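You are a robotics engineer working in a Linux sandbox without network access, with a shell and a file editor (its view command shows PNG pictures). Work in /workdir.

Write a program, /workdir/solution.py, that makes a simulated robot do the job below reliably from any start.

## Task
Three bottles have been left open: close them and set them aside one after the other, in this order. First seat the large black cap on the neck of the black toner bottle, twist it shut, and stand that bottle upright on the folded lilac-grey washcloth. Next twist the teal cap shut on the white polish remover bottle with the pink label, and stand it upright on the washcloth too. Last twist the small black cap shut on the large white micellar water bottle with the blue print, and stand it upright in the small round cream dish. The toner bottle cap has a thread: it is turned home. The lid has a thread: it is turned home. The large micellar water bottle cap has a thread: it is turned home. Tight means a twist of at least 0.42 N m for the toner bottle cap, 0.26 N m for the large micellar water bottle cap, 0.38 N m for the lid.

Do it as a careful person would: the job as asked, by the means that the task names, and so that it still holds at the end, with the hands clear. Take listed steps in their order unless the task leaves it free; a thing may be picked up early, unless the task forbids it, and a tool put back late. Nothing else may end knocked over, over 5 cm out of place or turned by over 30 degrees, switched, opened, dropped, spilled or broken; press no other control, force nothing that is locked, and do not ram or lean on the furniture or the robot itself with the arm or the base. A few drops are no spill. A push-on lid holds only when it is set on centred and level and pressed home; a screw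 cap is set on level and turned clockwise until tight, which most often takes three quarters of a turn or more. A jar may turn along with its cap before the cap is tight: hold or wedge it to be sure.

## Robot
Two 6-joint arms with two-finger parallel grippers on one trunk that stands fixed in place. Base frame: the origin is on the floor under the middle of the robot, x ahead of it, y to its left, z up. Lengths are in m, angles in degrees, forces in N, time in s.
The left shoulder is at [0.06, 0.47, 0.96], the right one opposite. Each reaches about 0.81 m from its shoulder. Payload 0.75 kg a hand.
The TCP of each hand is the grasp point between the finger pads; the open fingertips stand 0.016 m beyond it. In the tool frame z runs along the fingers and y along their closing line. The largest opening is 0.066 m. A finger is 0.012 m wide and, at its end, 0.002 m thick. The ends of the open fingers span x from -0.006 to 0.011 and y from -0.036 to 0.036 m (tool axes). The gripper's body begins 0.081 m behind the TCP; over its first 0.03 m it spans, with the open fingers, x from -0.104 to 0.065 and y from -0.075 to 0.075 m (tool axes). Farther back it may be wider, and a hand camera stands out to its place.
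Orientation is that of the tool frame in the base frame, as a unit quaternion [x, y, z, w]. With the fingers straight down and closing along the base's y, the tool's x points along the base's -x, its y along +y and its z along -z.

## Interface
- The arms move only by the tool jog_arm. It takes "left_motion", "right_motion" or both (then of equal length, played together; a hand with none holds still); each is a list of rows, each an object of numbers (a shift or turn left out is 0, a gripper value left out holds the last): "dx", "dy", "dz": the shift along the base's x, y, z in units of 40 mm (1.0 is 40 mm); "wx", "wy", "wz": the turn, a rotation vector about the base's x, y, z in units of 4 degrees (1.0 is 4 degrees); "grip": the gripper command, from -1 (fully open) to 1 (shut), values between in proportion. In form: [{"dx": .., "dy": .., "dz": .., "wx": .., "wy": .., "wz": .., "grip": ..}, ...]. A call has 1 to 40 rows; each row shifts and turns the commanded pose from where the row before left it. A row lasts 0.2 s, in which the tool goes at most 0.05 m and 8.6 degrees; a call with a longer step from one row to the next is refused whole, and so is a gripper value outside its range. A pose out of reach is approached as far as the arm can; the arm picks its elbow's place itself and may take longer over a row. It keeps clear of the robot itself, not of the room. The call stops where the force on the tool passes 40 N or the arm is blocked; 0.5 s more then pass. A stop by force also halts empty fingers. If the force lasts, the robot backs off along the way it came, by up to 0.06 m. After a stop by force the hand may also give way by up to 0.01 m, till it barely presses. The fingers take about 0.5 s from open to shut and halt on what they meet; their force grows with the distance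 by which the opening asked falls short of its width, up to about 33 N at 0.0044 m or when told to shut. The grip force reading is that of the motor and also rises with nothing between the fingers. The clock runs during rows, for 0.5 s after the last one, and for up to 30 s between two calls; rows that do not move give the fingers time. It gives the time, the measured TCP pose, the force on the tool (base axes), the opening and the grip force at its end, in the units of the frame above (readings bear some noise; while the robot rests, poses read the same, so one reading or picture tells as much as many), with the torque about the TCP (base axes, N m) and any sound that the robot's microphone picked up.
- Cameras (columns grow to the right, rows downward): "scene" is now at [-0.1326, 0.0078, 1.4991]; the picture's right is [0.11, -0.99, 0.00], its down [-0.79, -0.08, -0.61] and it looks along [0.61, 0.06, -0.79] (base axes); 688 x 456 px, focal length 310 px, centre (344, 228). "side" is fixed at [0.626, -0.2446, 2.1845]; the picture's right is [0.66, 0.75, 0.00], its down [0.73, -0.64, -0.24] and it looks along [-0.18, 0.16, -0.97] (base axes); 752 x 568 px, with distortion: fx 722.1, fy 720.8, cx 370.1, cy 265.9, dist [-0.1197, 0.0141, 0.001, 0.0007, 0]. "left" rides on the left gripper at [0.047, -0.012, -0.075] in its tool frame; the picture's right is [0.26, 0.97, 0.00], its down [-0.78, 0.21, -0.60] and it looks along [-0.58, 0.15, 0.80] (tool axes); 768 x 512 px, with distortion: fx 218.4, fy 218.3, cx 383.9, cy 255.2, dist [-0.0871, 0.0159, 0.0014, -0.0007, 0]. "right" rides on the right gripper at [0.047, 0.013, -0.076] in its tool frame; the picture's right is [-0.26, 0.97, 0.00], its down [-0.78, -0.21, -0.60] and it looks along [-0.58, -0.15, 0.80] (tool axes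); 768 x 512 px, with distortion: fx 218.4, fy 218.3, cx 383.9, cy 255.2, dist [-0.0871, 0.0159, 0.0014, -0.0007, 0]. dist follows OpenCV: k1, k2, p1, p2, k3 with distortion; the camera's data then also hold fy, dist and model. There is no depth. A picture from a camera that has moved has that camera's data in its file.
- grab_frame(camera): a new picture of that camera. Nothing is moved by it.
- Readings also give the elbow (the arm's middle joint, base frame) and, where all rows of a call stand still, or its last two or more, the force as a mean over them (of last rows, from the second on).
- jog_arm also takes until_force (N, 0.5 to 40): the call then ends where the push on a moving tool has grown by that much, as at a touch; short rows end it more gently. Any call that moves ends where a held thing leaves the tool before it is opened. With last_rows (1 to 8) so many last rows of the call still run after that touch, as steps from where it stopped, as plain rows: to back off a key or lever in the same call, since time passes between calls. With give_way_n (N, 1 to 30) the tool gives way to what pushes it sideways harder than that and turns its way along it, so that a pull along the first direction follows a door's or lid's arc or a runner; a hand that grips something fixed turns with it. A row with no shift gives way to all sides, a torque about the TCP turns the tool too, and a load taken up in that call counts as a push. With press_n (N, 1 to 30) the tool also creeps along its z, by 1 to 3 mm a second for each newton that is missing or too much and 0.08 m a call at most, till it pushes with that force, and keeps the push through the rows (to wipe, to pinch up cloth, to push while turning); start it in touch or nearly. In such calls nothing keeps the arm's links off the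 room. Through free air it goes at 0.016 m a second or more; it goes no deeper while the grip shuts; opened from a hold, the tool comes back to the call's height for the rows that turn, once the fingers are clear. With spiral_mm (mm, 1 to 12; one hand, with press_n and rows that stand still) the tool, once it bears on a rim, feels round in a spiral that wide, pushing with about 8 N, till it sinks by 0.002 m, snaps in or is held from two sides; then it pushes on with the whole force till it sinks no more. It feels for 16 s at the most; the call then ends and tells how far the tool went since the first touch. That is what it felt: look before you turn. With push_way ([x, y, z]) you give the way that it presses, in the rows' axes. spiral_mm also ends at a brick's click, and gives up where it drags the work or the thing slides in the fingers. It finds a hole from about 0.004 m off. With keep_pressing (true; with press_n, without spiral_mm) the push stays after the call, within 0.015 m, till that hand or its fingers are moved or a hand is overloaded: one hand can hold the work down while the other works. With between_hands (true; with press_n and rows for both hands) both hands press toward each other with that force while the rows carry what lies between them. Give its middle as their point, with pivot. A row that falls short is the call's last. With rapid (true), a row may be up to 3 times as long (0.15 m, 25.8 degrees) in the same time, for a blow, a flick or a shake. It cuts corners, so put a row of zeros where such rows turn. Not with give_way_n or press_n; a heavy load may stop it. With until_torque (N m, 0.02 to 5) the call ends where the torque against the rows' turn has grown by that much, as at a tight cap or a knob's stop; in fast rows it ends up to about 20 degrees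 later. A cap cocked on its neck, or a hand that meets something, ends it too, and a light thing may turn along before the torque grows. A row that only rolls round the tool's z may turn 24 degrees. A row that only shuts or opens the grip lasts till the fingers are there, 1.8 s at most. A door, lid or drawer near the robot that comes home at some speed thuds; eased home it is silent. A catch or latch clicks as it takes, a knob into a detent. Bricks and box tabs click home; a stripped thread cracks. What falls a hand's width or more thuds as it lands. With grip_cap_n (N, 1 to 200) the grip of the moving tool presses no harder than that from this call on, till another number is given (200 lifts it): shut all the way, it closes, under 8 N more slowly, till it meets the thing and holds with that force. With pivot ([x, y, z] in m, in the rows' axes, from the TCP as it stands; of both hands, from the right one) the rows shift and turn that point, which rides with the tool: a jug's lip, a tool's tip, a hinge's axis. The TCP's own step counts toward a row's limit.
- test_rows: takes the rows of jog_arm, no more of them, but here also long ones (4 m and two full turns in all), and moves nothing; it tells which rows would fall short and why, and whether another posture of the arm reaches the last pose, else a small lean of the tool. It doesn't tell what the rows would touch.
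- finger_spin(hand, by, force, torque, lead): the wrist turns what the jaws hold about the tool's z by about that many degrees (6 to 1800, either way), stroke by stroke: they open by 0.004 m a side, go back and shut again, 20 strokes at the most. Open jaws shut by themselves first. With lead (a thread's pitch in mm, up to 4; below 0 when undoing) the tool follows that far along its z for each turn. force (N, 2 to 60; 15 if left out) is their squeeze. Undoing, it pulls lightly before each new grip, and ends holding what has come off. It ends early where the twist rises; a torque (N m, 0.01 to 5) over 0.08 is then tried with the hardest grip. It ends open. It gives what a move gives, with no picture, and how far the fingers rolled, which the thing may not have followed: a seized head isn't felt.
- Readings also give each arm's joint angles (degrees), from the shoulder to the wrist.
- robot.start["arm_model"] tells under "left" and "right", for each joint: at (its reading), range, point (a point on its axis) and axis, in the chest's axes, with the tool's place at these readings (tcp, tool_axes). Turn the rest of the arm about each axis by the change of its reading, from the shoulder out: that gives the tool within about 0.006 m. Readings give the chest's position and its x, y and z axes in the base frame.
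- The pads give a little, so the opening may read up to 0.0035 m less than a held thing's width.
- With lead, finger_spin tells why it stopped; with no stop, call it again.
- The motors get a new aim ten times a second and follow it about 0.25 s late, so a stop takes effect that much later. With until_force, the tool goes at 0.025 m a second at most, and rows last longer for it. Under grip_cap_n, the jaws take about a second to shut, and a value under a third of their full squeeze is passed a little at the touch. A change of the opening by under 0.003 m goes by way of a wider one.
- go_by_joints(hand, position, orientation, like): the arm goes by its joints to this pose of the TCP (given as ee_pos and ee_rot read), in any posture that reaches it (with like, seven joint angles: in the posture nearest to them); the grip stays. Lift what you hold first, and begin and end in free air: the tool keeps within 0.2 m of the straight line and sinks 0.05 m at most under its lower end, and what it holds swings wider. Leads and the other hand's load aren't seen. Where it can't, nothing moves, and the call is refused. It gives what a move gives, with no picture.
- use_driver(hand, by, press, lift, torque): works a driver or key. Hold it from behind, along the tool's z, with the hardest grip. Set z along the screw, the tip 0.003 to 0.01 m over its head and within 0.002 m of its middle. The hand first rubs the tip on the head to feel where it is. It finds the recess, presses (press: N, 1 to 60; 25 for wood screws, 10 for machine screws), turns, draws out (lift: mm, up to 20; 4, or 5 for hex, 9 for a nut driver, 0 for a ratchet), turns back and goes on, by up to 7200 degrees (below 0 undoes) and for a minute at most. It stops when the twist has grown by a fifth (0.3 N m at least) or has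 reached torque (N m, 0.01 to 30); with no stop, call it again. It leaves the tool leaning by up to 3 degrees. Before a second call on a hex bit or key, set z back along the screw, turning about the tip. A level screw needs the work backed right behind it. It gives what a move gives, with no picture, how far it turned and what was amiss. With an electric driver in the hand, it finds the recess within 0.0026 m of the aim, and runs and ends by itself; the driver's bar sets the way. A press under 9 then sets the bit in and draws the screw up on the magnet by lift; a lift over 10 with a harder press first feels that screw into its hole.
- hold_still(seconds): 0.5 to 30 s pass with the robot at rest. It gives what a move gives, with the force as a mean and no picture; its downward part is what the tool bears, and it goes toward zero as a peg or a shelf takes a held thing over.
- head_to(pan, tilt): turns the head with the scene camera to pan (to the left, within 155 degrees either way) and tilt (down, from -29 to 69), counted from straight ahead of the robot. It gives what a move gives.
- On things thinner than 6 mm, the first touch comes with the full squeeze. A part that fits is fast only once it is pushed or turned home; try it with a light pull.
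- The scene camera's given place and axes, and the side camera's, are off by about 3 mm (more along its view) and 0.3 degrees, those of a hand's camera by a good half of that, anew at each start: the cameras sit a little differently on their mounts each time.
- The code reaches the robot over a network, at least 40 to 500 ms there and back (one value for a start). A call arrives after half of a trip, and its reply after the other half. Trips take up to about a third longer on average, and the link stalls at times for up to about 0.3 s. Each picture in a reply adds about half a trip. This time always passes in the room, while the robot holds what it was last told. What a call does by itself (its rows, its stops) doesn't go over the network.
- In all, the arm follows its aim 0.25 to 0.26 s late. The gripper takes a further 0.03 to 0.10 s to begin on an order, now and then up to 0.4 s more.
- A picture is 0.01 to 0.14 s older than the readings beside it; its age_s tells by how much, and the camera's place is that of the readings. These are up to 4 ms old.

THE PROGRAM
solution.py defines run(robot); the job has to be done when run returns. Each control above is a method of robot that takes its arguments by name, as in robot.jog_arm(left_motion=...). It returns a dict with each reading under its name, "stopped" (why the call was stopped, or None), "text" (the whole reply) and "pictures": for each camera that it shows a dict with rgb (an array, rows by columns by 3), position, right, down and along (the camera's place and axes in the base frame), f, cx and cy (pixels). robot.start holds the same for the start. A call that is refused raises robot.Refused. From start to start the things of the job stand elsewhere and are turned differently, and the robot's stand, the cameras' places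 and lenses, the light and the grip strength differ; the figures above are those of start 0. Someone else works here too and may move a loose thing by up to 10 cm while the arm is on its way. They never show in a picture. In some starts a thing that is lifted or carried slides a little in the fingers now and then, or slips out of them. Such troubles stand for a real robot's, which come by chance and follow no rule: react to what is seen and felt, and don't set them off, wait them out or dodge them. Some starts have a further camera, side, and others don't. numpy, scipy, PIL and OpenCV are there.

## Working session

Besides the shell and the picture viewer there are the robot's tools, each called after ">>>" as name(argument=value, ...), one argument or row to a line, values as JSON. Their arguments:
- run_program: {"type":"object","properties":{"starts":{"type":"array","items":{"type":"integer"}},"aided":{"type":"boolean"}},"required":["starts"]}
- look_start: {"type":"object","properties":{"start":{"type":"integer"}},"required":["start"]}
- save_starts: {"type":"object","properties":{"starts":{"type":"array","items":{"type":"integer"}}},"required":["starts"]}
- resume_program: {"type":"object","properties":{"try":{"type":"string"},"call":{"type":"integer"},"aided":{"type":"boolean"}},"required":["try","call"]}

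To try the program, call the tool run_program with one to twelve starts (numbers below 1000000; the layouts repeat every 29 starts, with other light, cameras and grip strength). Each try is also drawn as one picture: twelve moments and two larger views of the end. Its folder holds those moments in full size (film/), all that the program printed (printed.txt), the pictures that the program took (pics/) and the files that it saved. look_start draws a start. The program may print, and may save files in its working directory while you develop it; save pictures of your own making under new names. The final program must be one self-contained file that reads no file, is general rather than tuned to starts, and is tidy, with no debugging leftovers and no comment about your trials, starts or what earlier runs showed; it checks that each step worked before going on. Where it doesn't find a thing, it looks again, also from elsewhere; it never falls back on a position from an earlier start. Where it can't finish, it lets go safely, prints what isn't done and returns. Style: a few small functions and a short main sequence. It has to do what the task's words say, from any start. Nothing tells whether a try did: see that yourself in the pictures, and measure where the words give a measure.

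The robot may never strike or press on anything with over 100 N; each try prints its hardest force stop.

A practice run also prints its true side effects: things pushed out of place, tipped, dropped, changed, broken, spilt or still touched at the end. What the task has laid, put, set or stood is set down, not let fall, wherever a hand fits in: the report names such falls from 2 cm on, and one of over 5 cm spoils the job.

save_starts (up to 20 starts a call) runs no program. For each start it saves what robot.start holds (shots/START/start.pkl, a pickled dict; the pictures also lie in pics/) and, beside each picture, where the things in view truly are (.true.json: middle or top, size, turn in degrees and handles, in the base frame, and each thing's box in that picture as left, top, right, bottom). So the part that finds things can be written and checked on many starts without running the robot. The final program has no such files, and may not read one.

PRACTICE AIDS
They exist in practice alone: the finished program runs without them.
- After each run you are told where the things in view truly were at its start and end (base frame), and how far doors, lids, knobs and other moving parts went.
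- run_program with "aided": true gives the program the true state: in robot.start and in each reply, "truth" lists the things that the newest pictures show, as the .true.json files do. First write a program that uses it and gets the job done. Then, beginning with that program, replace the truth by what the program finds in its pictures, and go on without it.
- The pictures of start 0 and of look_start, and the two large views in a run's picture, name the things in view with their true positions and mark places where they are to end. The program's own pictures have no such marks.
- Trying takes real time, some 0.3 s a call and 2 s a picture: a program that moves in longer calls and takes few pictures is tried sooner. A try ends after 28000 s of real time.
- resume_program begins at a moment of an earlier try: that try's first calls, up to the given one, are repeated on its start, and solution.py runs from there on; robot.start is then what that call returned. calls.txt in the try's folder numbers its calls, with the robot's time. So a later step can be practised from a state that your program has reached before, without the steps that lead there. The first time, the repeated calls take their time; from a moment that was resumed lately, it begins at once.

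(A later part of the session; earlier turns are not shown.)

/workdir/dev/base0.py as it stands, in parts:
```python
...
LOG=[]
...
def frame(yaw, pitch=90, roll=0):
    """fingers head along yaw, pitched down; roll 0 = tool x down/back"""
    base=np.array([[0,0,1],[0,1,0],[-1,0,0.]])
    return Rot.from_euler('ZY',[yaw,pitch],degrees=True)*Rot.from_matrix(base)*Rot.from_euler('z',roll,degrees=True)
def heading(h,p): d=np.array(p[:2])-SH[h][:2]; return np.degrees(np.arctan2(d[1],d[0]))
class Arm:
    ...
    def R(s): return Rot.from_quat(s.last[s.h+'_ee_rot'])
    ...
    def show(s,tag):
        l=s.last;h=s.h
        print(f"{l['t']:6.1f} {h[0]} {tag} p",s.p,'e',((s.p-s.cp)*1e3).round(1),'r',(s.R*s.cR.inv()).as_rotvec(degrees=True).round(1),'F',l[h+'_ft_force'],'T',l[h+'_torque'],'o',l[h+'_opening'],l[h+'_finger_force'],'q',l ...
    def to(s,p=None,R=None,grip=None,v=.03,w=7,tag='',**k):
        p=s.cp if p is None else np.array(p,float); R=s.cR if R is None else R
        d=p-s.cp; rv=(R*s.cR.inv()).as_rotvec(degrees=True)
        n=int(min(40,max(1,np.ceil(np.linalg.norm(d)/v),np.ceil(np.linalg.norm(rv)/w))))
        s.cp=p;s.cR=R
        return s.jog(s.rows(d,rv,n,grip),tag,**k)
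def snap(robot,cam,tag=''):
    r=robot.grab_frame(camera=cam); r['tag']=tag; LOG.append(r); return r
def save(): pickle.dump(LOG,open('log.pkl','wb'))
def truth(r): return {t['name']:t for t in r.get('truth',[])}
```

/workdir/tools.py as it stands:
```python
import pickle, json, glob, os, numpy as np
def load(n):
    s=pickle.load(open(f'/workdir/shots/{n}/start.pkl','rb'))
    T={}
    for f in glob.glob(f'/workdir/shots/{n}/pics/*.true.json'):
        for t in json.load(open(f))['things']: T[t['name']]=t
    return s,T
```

```bash
cd /workdir; ls runs/003_start0 runs/003_start0/*/; head -c 6000 runs/003_start0/printed.txt; head runs/003_start0/calls.txt
```

```text
runs/003_start0:
calls.txt
film
film.png
log.pkl
pics
printed.txt
solution.py

runs/003_start0/film/:
00_0s.png
01_5s.png
02_9s.png
03_13s.png
04_16s.png
05_19s.png
06_24s.png
07_28s.png
08_30s.png
09_33s.png
10_36s.png
11_36s.png

runs/003_start0/pics/:
000_left.json
000_left.png
000_right.json
000_right.png
000_scene.json
000_scene.png
000_side.json
000_side.png
007_scene.json
007_scene.png
009_right.json
009_right.png
010_scene.json
010_scene.png
012_right.json
012_right.png
013_scene.json
013_scene.png
015_right.json
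015_right.png
016_scene.json
016_scene.png
018_right.json
018_right.png
019_scene.json
019_scene.png
021_right.json
021_right.png
022_scene.json
022_scene.png
024_right.json
024_right.png
025_scene.json
025_scene.png
027_right.json
027_right.png
028_scene.json
028_scene.png
030_right.json
030_right.png
031_scene.json
031_scene.png
033_right.json
033_right.png
034_scene.json
034_scene.png
[{'name': 'toner bottle', 'centre': [0.4, -0.158, 0.898], 'size': [0.044, 0.044, 0.156], 'yaw': 88.0, 'tilt': 0, 'foot_top_z': [0.82, 0.976]}, {'name': 'washcloth', 'centre': [0.589, 0.177, 0.825], 'corners': [[0.74, 0.214, 0.823], [0.654, 0.322, 0.823], [0.438, 0.142, 0.823], [0.524, 0.034, 0.823]], 'top_z': 0.832, 'own_corners': [[0.654, 0.322, 0.823], [0.438, 0.142, 0.823], [0.441, 0.136, 0.829], [0.656, 0.316, 0.829]], 'lies_open': 0.53}, {'name': 'polish remover bottle', 'centre': [0.511, -0.196, 0.886], 'size': [0.048, 0.048, 0.133], 'yaw': -155.0, 'tilt': 0, 'foot_top_z': [0.82, 0.953]}, {'name': 'large micellar water bottle', 'centre': [0.528, -0.327, 0.887], 'size': [0.054, 0.054, 0.134], 'yaw': 59.0, 'tilt': 0, 'foot_top_z': [0.82, 0.954]}, {'name': 'trinket dish', 'centre': [0.45, -0.017, 0.837], 'size': [0.086, 0.086, 0.033], 'yaw': -53.0, 'tilt': 0, 'foot_top_z': [0.82, 0.853]}, {'name': 'toner bottle cap', 'centre': [0.304, -0.078, 0.84], 'size': [0.04, 0.04, 0.04], 'yaw': -135.0, 'tilt': 0, 'foot_top_z': [0.82, 0.86]}, {'name': 'lid', 'centre': [0.346, -0.035, 0.829], 'size': [0.028, 0.028, 0.018], 'yaw': -135.0, 'tilt': 0, 'foot_top_z': [0.82, 0.838]}, {'name': 'large micellar water bottle cap', 'centre': [0.396, -0.071, 0.829], 'size': [0.026, 0.026, 0.018], 'yaw': -135.0, 'tilt': 0, 'foot_top_z': [0.82, 0.838]}, {'name': 'door knob', 'centre': [0.57, -0.591, 0.977], 'handles':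 [[0.523, -0.544, 0.977]], 'moves': 'turns', 'axis': [0.71, -0.71, 0.0], 'pivot': [0.569, -0.59, 0.977], 'now': -0.0, 'shut_open': [0.0, 50.0]}]
   3.0 l  p [0.3032 0.347  1.1037] e [ 3.2 -3.   3.7] r [-0.8  0.3  0. ] F [11.2, -6.9, 5.7] T [-0.08, -0.38, 0.07] o 0.0659 0.1 q [26.6, -15.5, 0.0, 98.1, 0.4, 98.0, 26.5]  {"left joints allow a turn about the tool's z of": [200.0, -140.0]}
t: 3.0
left_ee_pos: [0.3032, 0.347, 1.1037]
left_ee_rot: [0.0, 1.0, -0.001, -0.006]
left_ft_force: [11.2, -6.9, 5.7]
left_torque: [-0.08, -0.38, 0.07]
left_opening: 0.0659
left_finger_force: 0.1
left_joint angles: [26.6, -15.5, 0.0, 98.1, 0.4, 98.0, 26.5]
left_elbow: [0.0402, 0.4802, 1.2654]
right_ee_pos: [0.3959, -0.2974, 1.0832]
right_ee_rot: [0.0, 1.0, -0.002, -0.003]
right_ft_force: [-3.2, -2.3, -3.2]
right_torque: [-0.02, -0.06, 0.01]
right_opening: 0.0659
right_finger_force: 0.0
right_joint angles: [27.2, 4.0, 0.0, 80.7, 0.0, 95.7, 27.1]
right_elbow: [0.1309, -0.4331, 1.2551]
left joints allow a turn about the tool's z of: [200.0, -140.0]
chest position: [0.0, 0.0001, 0.9601]
chest axes: [[1.0, 0.0, 0.0], [0.0, 1.0, 0.0], [0.0, 0.0, 1.0]]
head pan, tilt: [6.1, 52.3]
dict_keys(['stopped', 'text', 't', 'left_ee_pos', 'left_ee_rot', 'left_ft_force', 'left_torque', 'left_opening', 'left_finger_force', 'left_joint angles', 'left_elbow', 'right_ee_pos', 'right_ee_rot', 'right_ft_force', 'right_torque', 'right_opening', 'right_finger_force', 'right_joint angles', 'right_elbow', "left joints allow a turn about the tool's z of", 'chest position', 'chest axes', 'head pan, tilt', 'truth', 'pictures']) dict_keys([])
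   5.1 r  p [ 0.2543 -0.3494  1.1224] e [4.3 0.6 2.4] r [ 0.1 -0.2  0. ] F [9.5, 4.4, 5.9] T [0.22, -0.31, 0.02] o 0.0659 0.0 q [31.8, -23.3, 0.0, 101.1, 0.0, 102.4, 31.7]  {"right joints allow a turn about the tool's z of": [140.0, -200.0]}
   6.2 r  p [ 0.2537 -0.3496  1.1224] e [3.7 0.4 2.4] r [ 0.1 -0.1 -0. ] F [9.3, 4.0, 5.4] T [0.2, -0.32, 0.04] o 0.0659 0.1 q [31.9, -23.4, 0.0, 101.2, 0.0, 102.5, 31.8]  {'left_mean force': [9.39, -5.92, 4.16], 'right_mean force': [9.8, 4.44, 5.61], "right joints allow a turn about the tool's z of": [140.0, -200.0]}
   7.3 r  p [ 0.2535 -0.3497  1.1223] e [3.5 0.3 2.3] r [ 0.  -0.1  0. ] F [9.3, 4.2, 5.2] T [0.21, -0.29, 0.0] o 0.0659 0.0 q [31.9, -23.4, 0.0, 101.3, 0.0, 102.5, 31.8]  {'left_mean force': [9.08, -5.67, 3.73], 'right_mean force': [9.53, 4.29, 5.24], "right joints allow a turn about the tool's z of": [140.0, -200.0]}
   8.5 r  p [ 0.2533 -0.3498  1.1222] e [3.3 0.2 2.2] r [0. 0. 0.] F [8.3, 4.6, 4.7] T [0.16, -0.28, 0.05] o 0.0659 0.0 q [31.9, -23.4, 0.0, 101.3, 0.0, 102.5, 31.8]  {'left_mean force': [8.31, -5.6, 2.98], 'right_mean force': [8.68, 3.92, 4.82], "right joints allow a turn about the tool's z of": [140.0, -200.0]}
taken
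  12.0 r toner bottle cap p [ 0.3047 -0.0834  1.0818] e [ 0.7 -5.4  1.8] r [ 0.2  0.5 -0.7] F [-9.8, -16.1, -9.9] T [0.27, -0.2, -0.05] o 0.0659 0.0 q [57.4, 21.3, 0.0, 56.5, 0.6, 102.3, 0.1]  {"right joints allow a turn about the tool's z of": [170.0, -170.0]}
  14.8 r toner bottle cap p [ 0.305  -0.0787  1.012 ] e [ 1.  -0.7 -8. ] r [-1.   1.3 -0.5] F [10.1, 15.9, 4.7] T [-0.31, 0.12, -0.04] o 0.0659 0.1 q [57.7, 21.8, 0.0, 69.1, 0.6, 90.6, 0.0]  {"right joints allow a turn about the tool's z of": [170.0, -170.0]}
  17.5 r lid p [ 0.3433 -0.0364  1.019 ] e [-2.7 -1.4 -1. ] r [0.4 0.5 0.2] F [-12.7, -19.6, -9.1] T [0.26, -0.14, -0.02] o 0.0659 0.1 q [56.6, 35.2, 0.0, 45.7, 0.6, 99.1, -0.2]  {"right joints allow a turn about the tool's z of": [170.0, -170.0]}
  20.6 r toner bottle p [ 0.4037 -0.1541  1.065 ] e [  3.7   3.9 -15. ] r [-0.9  1.6 -0.1] F [6.8, 6.9, -2.2] T [0.22, -0.32, -0.04] o 0.0659 0.1 q [42.4, 24.5, 0.0, 54.6, 0.5, 102.7, 0.1]  {"right joints allow a turn about the tool's z of": [170.0, -170.0]}
  23.4 r toner bottle p [ 0.4011 -0.1565  1.0086] e [  1.1   1.5 -11.4] r [-0.9  1.9 -0.2] F [16.4, 15.5, 5.0] T [-0.31, 0.22, -0.03] o 0.0659 0.1 q [42.3, 22.6, 0.0, 68.5, 0.6, 90.9, -0.1]  {"right joints allow a turn about the tool's z of": [170.0, -170.0]}
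  26.5 r polish remover bottle p [ 0.5077 -0.1956  1.048 ] e [-3.3  0.4 -2. ] r [0.4 0.6 0.2] F [-20.5, -11.8, -10.6] T [0.06, -0.2, -0.02] o 0.0659 0.0 q [31.2, 42.1, 0.0, 27.4, 0.7, 110.8, 0.0]  {"right joints allow a turn about the tool's z of": [170.0, -170.0]}
  29.1 r polish remover bottle p [ 0.5114 -0.1951  0.9832] e [  0.4   0.9 -16.8] r [-0.5  2.1 -0.1] F [25.5, 17.1, 5.3] T [-0.21, 0.24, -0.05] o 0.0659 0.0 q [31.1, 39.7, 0.0, 44.5, 0.7, 97.9, -0.1]  {"right1 3.0 s jog_arm
2 5.1 s jog_arm
3 6.2 s jog_arm
4 7.3 s jog_arm
5 8.5 s jog_arm
6 8.9 s grab_frame
7 12.0 s jog_arm
8 12.4 s grab_frame
9 13.0 s grab_frame
10 14.8 s jog_arm
```

View /workdir/runs/003_start0/film.png

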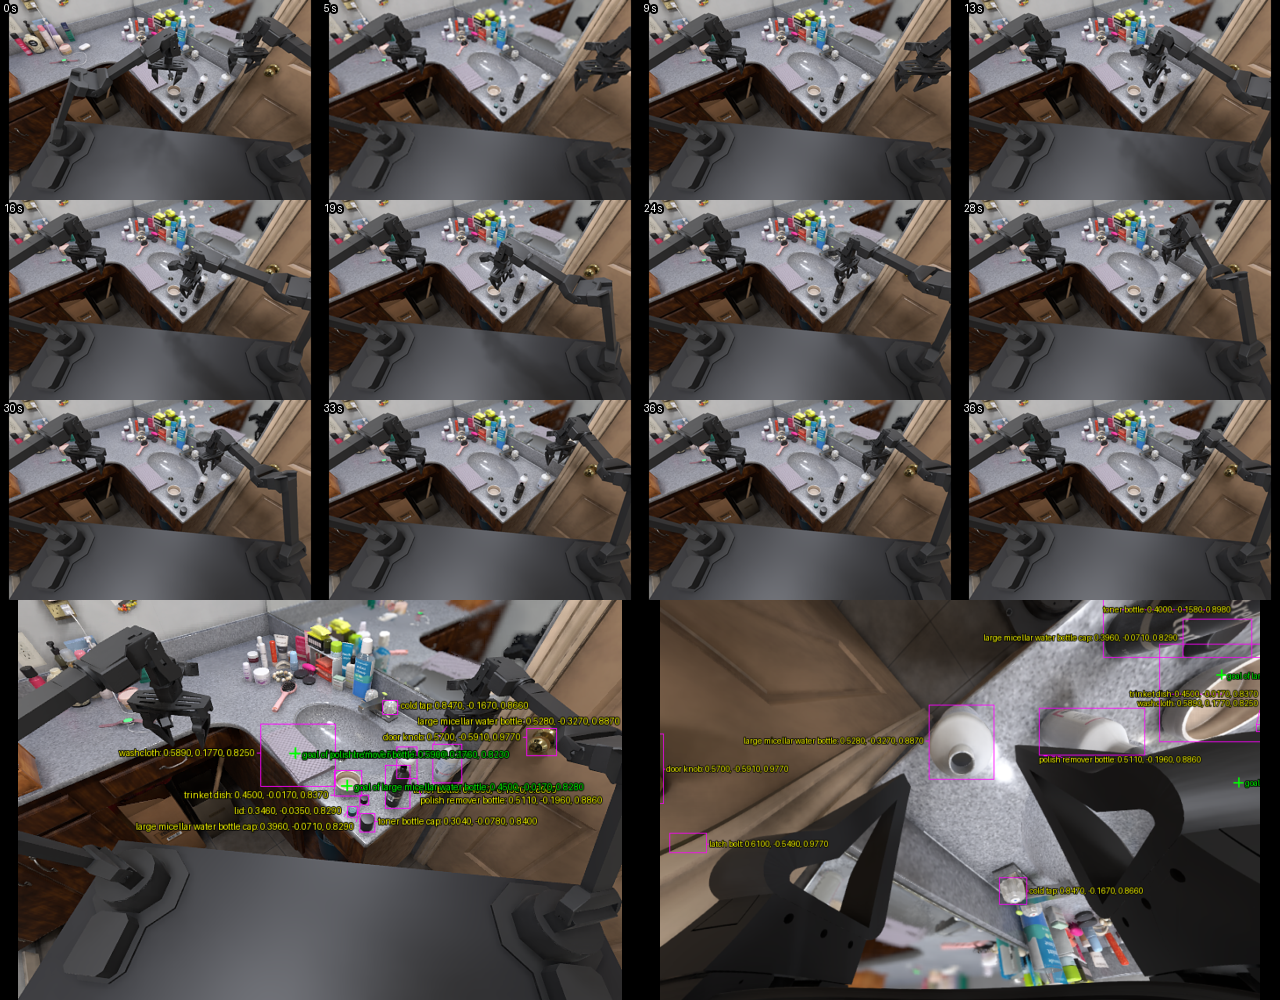

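```bash
cd /workdir && cat >> tools.py <<'E'
import cv2
from scipy.spatial.transform import Rotation as Rot
np.set_printoptions(precision=4, suppress=True, linewidth=200)
def proj(c,P):
    A=np.array([c['right'],c['down'],c['along']]); q=(np.asarray(P,float)-c['position'])@A.T
    x=q[...,0]/q[...,2];y=q[...,1]/q[...,2]
    k1,k2,p1,p2,k3=c.get('dist',np.zeros(5)); r2=x*x+y*y; g=1+k1*r2+k2*r2**2+k3*r2**3
    u=x*g+2*p1*x*y+p2*(r2+2*x*x); v=y*g+p1*(r2+2*y*y)+2*p2*x*y
    return np.stack([c['f']*u+c['cx'],c.get('fy',c['f'])*v+c['cy']],-1)
def circ(c,r,n=60):
    a=np.linspace(0,2*np.pi,n); return np.array(c)+np.c_[r*np.cos(a),r*np.sin(a),0*a]
def draw(im,uv,col,s=1,off=(0,0)):
    uv=(np.asarray(uv)-off+.5)*s-.5
    if np.abs(uv).max()<1e4: cv2.polylines(im,[np.round(uv*16).astype(np.int32)],False,col,1,cv2.LINE_AA,4)
def overlay(c,T):
    im=c['rgb'].copy()
    for t in T:
        if 'size' in t:
            for z in t['foot_top_z']: draw(im,proj(c,circ([*t['centre'][:2],z],t['size'][0]/2 if z<.9 else .01)),(0,255,0))
    return im
def mont(ims,n,name='v.png'):
    ims=list(ims)
    while len(ims)%n: ims.append(ims[0]*0)
    cv2.imwrite('/workdir/'+name,np.vstack([np.hstack(ims[i:i+n]) for i in range(0,len(ims),n)])[:,:,::-1])
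def log(run): return pickle.load(open(sorted(glob.glob(f'/workdir/runs/{run}*/log.pkl'))[-1],'rb'))
E
python3 -c "
from tools import *
L=log('003')
mont([overlay(r['pictures']['right'],r['truth']) for r in L if 'right' in r['pictures']][1:],2)
"
```

```text
(no output)
```

View /workdir/v.png

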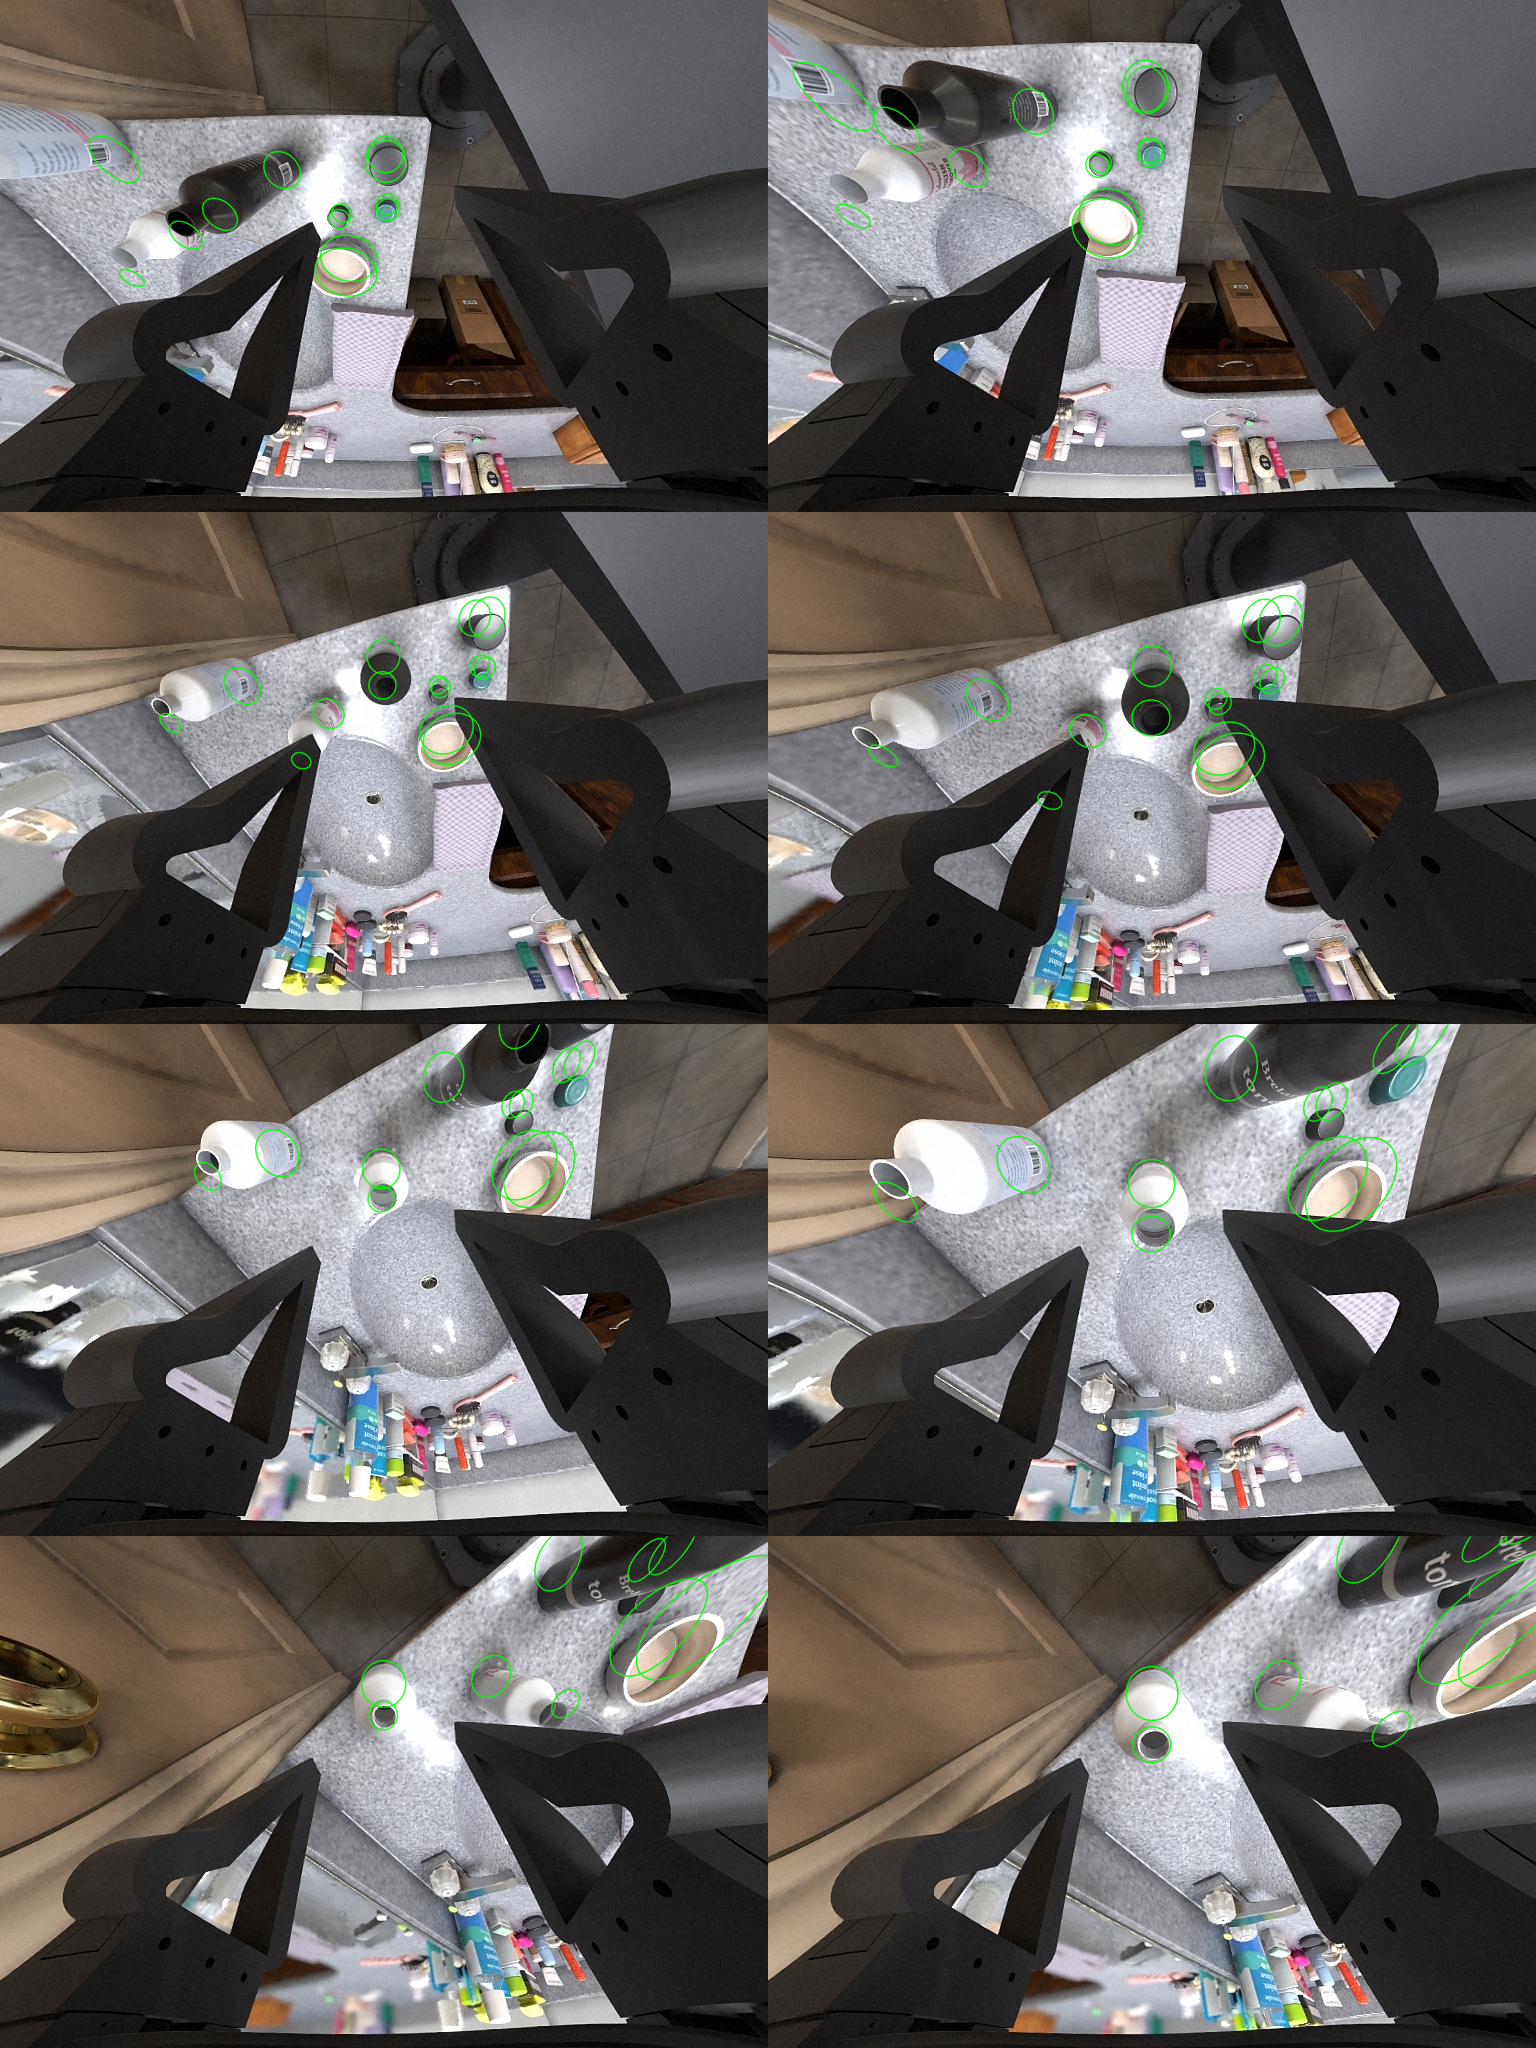

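```bash
cd /workdir && cat > dev/e2.py <<'E'
def run(robot):
    L=Arm(robot,'left');R=Arm(robot,'right')
    T=truth(robot.start); rng=np.random.default_rng(1)
    def rec(A):
        r=dict(A.last); r['cmd']=(A.h,A.cp.copy(),A.cR.as_quat()); r['tag']='mv'; LOG.append(r)
    LOG.append(dict(robot.start,tag='start'))
    L.to([.3,.35,1.1]); R.to([.25,-.35,1.12])
    print(robot.test_rows(right_motion=[{'dx':1.0},{'dx':20.0}])['text'])
    print(robot.head_to(pan=-5,tilt=50)['text'][:100]); snap(robot,'scene')
    c=np.array(T['large micellar water bottle cap']['centre'])
    for A,p,pitch in ((R,c+[-.03,-.04,.21],90),(L,c+[-.03,.06,.17],15)):
        Q=frame(heading(A.h,p),pitch)
        A.to(p,Q)
        A.last=robot.go_by_joints(hand=A.h,position=list(map(float,p)),orientation=list(map(float,Q.as_quat()))); A.show('gbj'); rec(A)
        for i in range(30):
            s=1 if i%5==0 else .25
            p1=p+rng.uniform(-1,1,3)*.02 if s==1 else A.cp+rng.uniform(-1,1,3)*.005
            A.to(p1,Rot.from_rotvec(rng.uniform(-1,1,3)*4*s,degrees=True)*(Q if s==1 else A.cR)); rec(A)
        if A is R:
            for roll in (0,-50,-100,-150,50,100,150,0):
                R.to(p,frame(heading('right',p),90,roll)); snap(robot,'right',f'roll{roll}')
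            for d in ([-.05,-.05,.02],[.08,-.15,0],[-.04,.05,-.04],[-.04,.06,-.1],[-.04,.06,0]):
                R.to(p+d,frame(heading('right',p+d),90,0)); snap(robot,'right','d')
            R.to([.25,-.35,1.12])
        else:
            for d,pt in (([-.05,.1,.1],60),([-.05,.1,0],40),([-.05,.1,-.05],15),([-.02,.04,-.07],15),([.02,-.03,-.06],15),([.05,.15,-.05],15)):
                L.to(p+d,frame(heading('left',p+d),pt,0)); snap(robot,'left','d')
    L.to([.3,.07,1.1],frame(-90,30,0))
    for roll in (0,90,180):
        R.to([.3,-.1,1.05],frame(roll-90,90,0)); snap(robot,'left','shape')
    save()
E
cat dev/base0.py dev/e2.py > solution.py
```

```text
(no output)
```

>>> run_program(
  starts=[0,1,9],
  aided=true,
)

```text
start 0: the program ran to its end; ended at 150 s after 115 calls; force stops 2, the hardest at 52 N; side effects: none; picture: runs/004_start0/film.png
truly, at the start (base frame, m): toner bottle middle [0.4, -0.158, 0.898], turned 88.0 degrees; washcloth middle [0.589, 0.177, 0.825], its own corners [[0.654, 0.322, 0.823], [0.438, 0.142, 0.823], [0.441, 0.136, 0.829], [0.656, 0.316, 0.829]], 53% lying open; polish remover bottle middle [0.511, -0.196, 0.886], turned -155.0 degrees; large micellar water bottle middle [0.528, -0.327, 0.887], turned 59.0 degrees; trinket dish middle [0.45, -0.017, 0.837], turned -53.0 degrees; toner bottle cap middle [0.304, -0.078, 0.84], turned -135.0 degrees; lid middle [0.346, -0.035, 0.829], turned -135.0 degrees; large micellar water bottle cap middle [0.396, -0.071, 0.829], turned -135.0 degrees; door knob middle [0.57, -0.591, 0.977], turned to -0.0 degrees (shut 0.0, open 50.0)
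truly, at the end (base frame, m): toner bottle middle [0.4, -0.158, 0.898], turned 88.0 degrees; washcloth middle [0.589, 0.177, 0.825], its own corners [[0.654, 0.322, 0.823], [0.438, 0.142, 0.823], [0.441, 0.136, 0.829], [0.656, 0.316, 0.829]], 53% lying open; polish remover bottle middle [0.511, -0.196, 0.886], turned -155.0 degrees; large micellar water bottle middle [0.528, -0.327, 0.887], turned 59.0 degrees; trinket dish middle [0.45, -0.017, 0.837], turned -53.0 degrees; lid middle [0.346, -0.035, 0.829], turned -135.0 degrees; toner bottle cap middle [0.304, -0.078, 0.84], turned -135.0 degrees; large micellar water bottle cap middle [0.396, -0.071, 0.829], turned -135.0 degrees
truly, parts that move: door knob turns from 0 (shut) to 50 (open) degrees: -0 at the start, -0 to -0 on the way, -0 at the end; cold tap turns from 0 (shut) to 120 (open) degrees: 0 at the start, 0 to 0 on the way, 0 at the end
opped in row 3 (left hand): the force on the tool passed its limit at 52 N (the readings are from after the stop); the commanded pose is now the measured one {"left joints allow a turn about the tool's z of": [170.0, -170.0], 'stops so far': '2, the hardest at 52 N', 'stopped in row 3 (left hand)': 'the force on the tool passed its limit at 52 N (the readings are from after the stop); the commanded pose is now the measured one'}
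 138.7 l  p [0.3971 0.1304 0.874 ] e [-18.9  -8.6 -75. ] r [-21.5 -26.2   0.6] F [3.2, -6.4, -14.8] T [0.25, 0.26, 0.13] o 0.0659 0.0 q [47.1, 49.7, 0.0, 126.0, 4.8, -104.5, -2.3]  {'left hand out of reach, approached as far as the arm can': 'row 7 (row 7: joint 5 at its end (1 is at the shoulder); short by 0.01 m and 1.0 degrees)', "left joints allow a turn about the tool's z of": [170.0, -170.0], 'stops so far': '2, the hardest at 52 N'}
 141.9 l  p [0.2848 0.0629 1.0248] e [-15.2  -7.1 -75.2] r [-34.4  -0.5   1.3] F [-0.4, 1.5, -10.2] T [-0.28, -0.01, -0.07] o 0.0659 0.0 q [43.4, 10.8, 0.0, 130.4, -50.1, -67.5, 28.7]  {"left joints allow a turn about the tool's z of": [200.0, -140.0], 'stops so far': '2, the hardest at 52 N'}
 144.2 r  p [0.3311 0.0006 1.0137] e [ 31.1 100.6 -36.3] r [ -2.   -0.6 -80.4] F [-5.3, -12.1, -2.8] T [0.3, -0.24, 0.01] o 0.0659 0.0 q [60.1, 51.7, 0.0, 15.9, -0.2, 114.3, -129.7]  {'right hand out of reach, approached as far as the arm can': 'row 7 (row 7: the arm is stretched; short by 0.014 m and 7.0 degrees)', "right joints allow a turn about the tool's z of": [300.0, -40.0], 'stops so far': '2, the hardest at 52 N'}
 147.3 r  p [ 0.3385 -0.0018  0.9961] e [ 38.5  98.2 -53.9] r [  -2.    -3.3 -128.6] F [19.1, 25.3, 6.2] T [-0.31, 0.44, -0.73] o 0.0653 0.1 q [59.7, 49.7, 0.0, 23.4, -1.4, 109.6, -172.1]  {'right hand out of reach, approached as far as the arm can': 'row 8 (row 8: joint 6 at its end (1 is at the shoulder); short by 0.001 m and 7.0 degrees)', "right joints allow a turn about the tool's z of": [350.0, 0.0], 'stops so far': '2, the hardest at 52 N'}
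 149.1 r  p [ 0.3384 -0.0019  0.9964] e [ 38.4  98.1 -53.6] r [ -1.1   3.8 141.3] F [17.6, 21.5, 4.6] T [-0.18, 0.37, -0.74] o 0.0653 0.0 q [59.7, 49.7, 0.0, 23.5, -1.4, 109.6, -172.1]  {'right hand out of reach, approached as far as the arm can': 'row 1 (row 1: joint 6 at its end (1 is at the shoulder); short by 0.001 m and 7.0 degrees)', "right joints allow a turn about the tool's z of": [350.0, 0.0], 'stops so far': '2, the hardest at 52 N'}

start 1: the program ran to its end; ended at 108 s after 115 calls; force stops 0; side effects: none; picture: runs/004_start1/film.png
truly, at the start (base frame, m): toner bottle middle [0.414, -0.221, 0.898], turned -47.0 degrees; washcloth middle [0.625, 0.141, 0.825], its own corners [[0.689, 0.287, 0.823], [0.474, 0.107, 0.823], [0.476, 0.101, 0.829], [0.691, 0.28, 0.829]], 53% lying open; polish remover bottle middle [0.584, -0.242, 0.886], turned 46.0 degrees; large micellar water bottle middle [0.544, -0.327, 0.887], turned -2.0 degrees; trinket dish middle [0.457, -0.003, 0.837], turned 96.0 degrees; toner bottle cap middle [0.339, -0.113, 0.84], turned -135.0 degrees; large micellar water bottle cap middle [0.431, -0.106, 0.829], turned -135.0 degrees; lid middle [0.382, -0.071, 0.829], turned -135.0 degrees
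truly, at the end (base frame, m): toner bottle middle [0.414, -0.221, 0.898], turned -47.0 degrees; washcloth middle [0.625, 0.141, 0.825], its own corners [[0.689, 0.287, 0.823], [0.474, 0.107, 0.823], [0.476, 0.101, 0.829], [0.691, 0.28, 0.829]], 53% lying open; polish remover bottle middle [0.584, -0.242, 0.886], turned 46.0 degrees; large micellar water bottle middle [0.544, -0.327, 0.887], turned -2.0 degrees; trinket dish middle [0.457, -0.003, 0.837], turned 96.0 degrees; lid middle [0.382, -0.071, 0.829], turned -135.0 degrees; toner bottle cap middle [0.339, -0.113, 0.84], turned -135.0 degrees; large micellar water bottle cap middle [0.431, -0.106, 0.829], turned -135.0 degrees
truly, parts that move: door knob turns from 0 (shut) to 50 (open) degrees: -0 at the start, -0 to -0 on the way, -0 at the end
3] o 0.0661 0.0 q [61.4, 27.1, 0.0, 111.3, -166.6, 49.0, 169.0]  {"left joints allow a turn about the tool's z of": [340.0, 0.0]}
  97.2 l  p [ 0.3964 -0.084   0.9484] e [ 15.4 -78.   19.4] r [-10.6 -10.    3.1] F [-9.9, 14.3, 4.4] T [-0.32, -0.16, 0.15] o 0.0661 0.0 q [61.4, 38.5, 0.0, 95.3, -167.3, 43.9, 168.8]  {"left joints allow a turn about the tool's z of": [340.0, 0.0]}
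  98.5 l  p [ 0.4354 -0.1541  0.9566] e [ 14.4 -78.1  17.6] r [-10.4 -10.    2.7] F [-11.0, 19.7, 3.5] T [-0.2, -0.2, 0.01] o 0.0661 0.2 q [61.0, 50.2, 0.0, 69.2, -164.5, 29.5, 164.2]  {"left joints allow a turn about the tool's z of": [340.0, -10.0]}
 100.7 l  p [0.4686 0.0187 0.9516] e [ 17.6 -85.3   2.6] r [ -6.7 -11.6   2.5] F [10.1, -12.7, -7.4] T [0.27, 0.21, -0.13] o 0.0661 0.0 q [51.5, 32.4, 0.0, 105.6, -164.5, 47.1, 166.8]  {"left joints allow a turn about the tool's z of": [340.0, 0.0]}
 101.8 l  p [0.4394 0.0117 0.9863] e [ 139.4  -58.3 -113.7] r [-23.3 -12.6  39.8] F [10.0, -12.2, -7.3] T [-0.21, -0.24, 0.07] o 0.0661 0.0 q [51.4, 24.5, 0.0, 109.1, -175.2, 39.4, 173.0]  {'left hand out of reach, approached as far as the arm can': 'row 2 (row 2: joint 4, 6 at its end (1 is at the shoulder); short by 0.008 m and 3.0 degrees)', "left joints allow a turn about the tool's z of": [340.0, 0.0]}
 104.0 r  p [ 0.3658 -0.0227  1.0196] e [ 65.8  77.3 -30.4] r [ -1.3  -0.9 -94.9] F [-10.2, -18.8, -2.9] T [0.36, -0.17, 0.08] o 0.0651 0.1 q [55.8, 50.3, 0.0, 17.5, -0.6, 113.5, -119.5]  {'right hand out of reach, approached as far as the arm can': 'row 8 (row 8: the arm is stretched; short by 0.004 m and 2.0 degrees)', "right joints allow a turn about the tool's z of": [290.0, -50.0]}
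 106.8 r  p [ 0.3638 -0.0182  0.9948] e [ 63.8  81.8 -55.2] r [  -2.7   -2.6 -128.6] F [-4.2, -6.5, -8.6] T [0.39, -0.17, 0.01] o 0.0661 0.0 q [56.3, 49.5, 0.0, 24.1, -0.7, 109.3, -175.3]  {'right hand out of reach, approached as far as the arm can': 'row 9 (row 9: joint 6 at its end (1 is at the shoulder); short by 0.001 m and 6.0 degrees)', "right joints allow a turn about the tool's z of": [350.0, 0.0]}
 107.8 r  p [ 0.3633 -0.018   0.9963] e [ 63.3  82.  -53.7] r [  0.1   3.9 141.4] F [12.6, 18.8, 3.7] T [-0.13, 0.13, 0.05] o 0.0661 0.0 q [56.4, 49.4, 0.0, 23.9, -0.7, 109.4, -175.3]  {'right hand out of reach, approached as far as the arm can': 'row 1 (row 1: joint 6 at its end (1 is at the shoulder); short by 0.001 m and 7.0 degrees)', "right joints allow a turn about the tool's z of": [350.0, 0.0]}

start 9: the program ran to its end; ended at 115 s after 115 calls; force stops 2, the hardest at 60 N; side effects: none; picture: runs/004_start9/film.png
truly, at the start (base frame, m): toner bottle middle [0.386, -0.181, 0.898], turned 59.0 degrees; washcloth middle [0.589, 0.177, 0.825], its own corners [[0.654, 0.322, 0.823], [0.438, 0.142, 0.823], [0.441, 0.136, 0.829], [0.656, 0.316, 0.829]], 53% lying open; polish remover bottle middle [0.479, -0.222, 0.886], turned 139.0 degrees; large micellar water bottle middle [0.521, -0.292, 0.887], turned -108.0 degrees; trinket dish middle [0.465, -0.008, 0.837], turned 164.0 degrees; lid middle [0.346, -0.035, 0.829], turned -135.0 degrees; toner bottle cap middle [0.304, -0.078, 0.84], turned -135.0 degrees; large micellar water bottle cap middle [0.396, -0.071, 0.829], turned -135.0 degrees; door knob middle [0.57, -0.591, 0.977], turned to -0.0 degrees (shut 0.0, open 50.0)
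truly, at the end (base frame, m): toner bottle middle [0.386, -0.181, 0.898], turned 59.0 degrees; washcloth middle [0.589, 0.177, 0.825], its own corners [[0.654, 0.322, 0.823], [0.438, 0.142, 0.823], [0.441, 0.136, 0.829], [0.656, 0.316, 0.829]], 53% lying open; polish remover bottle middle [0.479, -0.222, 0.886], turned 139.0 degrees; large micellar water bottle middle [0.521, -0.292, 0.887], turned -108.0 degrees; trinket dish middle [0.465, -0.008, 0.837], turned 164.0 degrees; lid middle [0.35, -0.04, 0.829], turned -136.0 degrees; toner bottle cap middle [0.304, -0.078, 0.84], turned -135.0 degrees; large micellar water bottle cap middle [0.396, -0.071, 0.829], turned -135.0 degrees
truly, parts that move: door knob turns from 0 (shut) to 50 (open) degrees: -0 at the start, -0 to -0 on the way, -0 at the end
.3] stopped in row 3 (left hand): the force on the tool passed its limit at 60 N (the readings are from after the stop); the commanded pose is now the measured one {"left joints allow a turn about the tool's z of": [170.0, -170.0], 'stops so far': '2, the hardest at 60 N', 'stopped in row 3 (left hand)': 'the force on the tool passed its limit at 60 N (the readings are from after the stop); the commanded pose is now the measured one'}
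 106.7 l  p [0.3947 0.1275 0.8695] e [-21.3 -11.5 -79.5] r [-23.6 -23.7  -0.2] F [5.0, -8.4, -15.9] T [0.33, 0.33, 0.17] o 0.066 0.1 q [47.4, 50.3, 0.0, 125.7, 4.3, -104.4, 0.7]  {'left hand out of reach, approached as far as the arm can': 'row 7 (row 7: joint 5 at its end (1 is at the shoulder); short by 0.017 m and 1.0 degrees)', "left joints allow a turn about the tool's z of": [170.0, -170.0], 'stops so far': '2, the hardest at 60 N'}
 109.4 l  p [0.2814 0.0597 1.0214] e [-18.6 -10.3 -78.6] r [-33.7   2.8   1.1] F [-0.8, 2.8, -12.1] T [-0.41, 0.02, -0.12] o 0.066 0.0 q [43.8, 11.2, 0.0, 130.0, -50.8, -67.2, 32.0]  {"left joints allow a turn about the tool's z of": [200.0, -140.0], 'stops so far': '2, the hardest at 60 N'}
 111.4 r  p [ 0.3341 -0.      1.0113] e [ 34.1 100.  -38.7] r [ -2.3  -0.  -77.5] F [0.5, 1.4, 3.1] T [-0.22, 0.19, 0.09] o 0.0658 0.0 q [59.7, 52.4, 0.0, 15.0, 0.3, 114.6, -132.8]  {'right hand out of reach, approached as far as the arm can': 'row 7 (row 7: the arm is stretched; short by 0.012 m and 6.0 degrees)', "right joints allow a turn about the tool's z of": [300.0, -40.0], 'stops so far': '2, the hardest at 60 N'}
 113.8 r  p [ 0.3449 -0.004   1.0007] e [ 44.9  96.  -49.3] r [  -1.7   -2.9 -128.4] F [14.4, 12.5, 4.8] T [0.06, 0.6, -0.54] o 0.065 0.0 q [59.0, 51.7, 0.0, 18.7, -1.3, 112.1, -173.2]  {'right hand out of reach, approached as far as the arm can': 'row 7 (row 7: joint 6 at its end (1 is at the shoulder); short by 0.001 m and 6.0 degrees)', "right joints allow a turn about the tool's z of": [350.0, 0.0], 'stops so far': '2, the hardest at 60 N'}
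 114.9 r  p [ 0.3349 -0.0005  1.0054] e [ 34.9  99.5 -44.6] r [ -0.3   3.5 144.5] F [-6.6, -12.2, -5.6] T [0.15, -0.28, -0.09] o 0.066 0.1 q [59.9, 51.4, 0.0, 18.2, -0.9, 112.9, -175.0]  {'right hand out of reach, approached as far as the arm can': 'row 1 (row 1: joint 6 at its end (1 is at the shoulder); short by 0.001 m and 7.0 degrees)', "right joints allow a turn about the tool's z of": [350.0, 0.0], 'stops so far': '2, the hardest at 60 N'}
```

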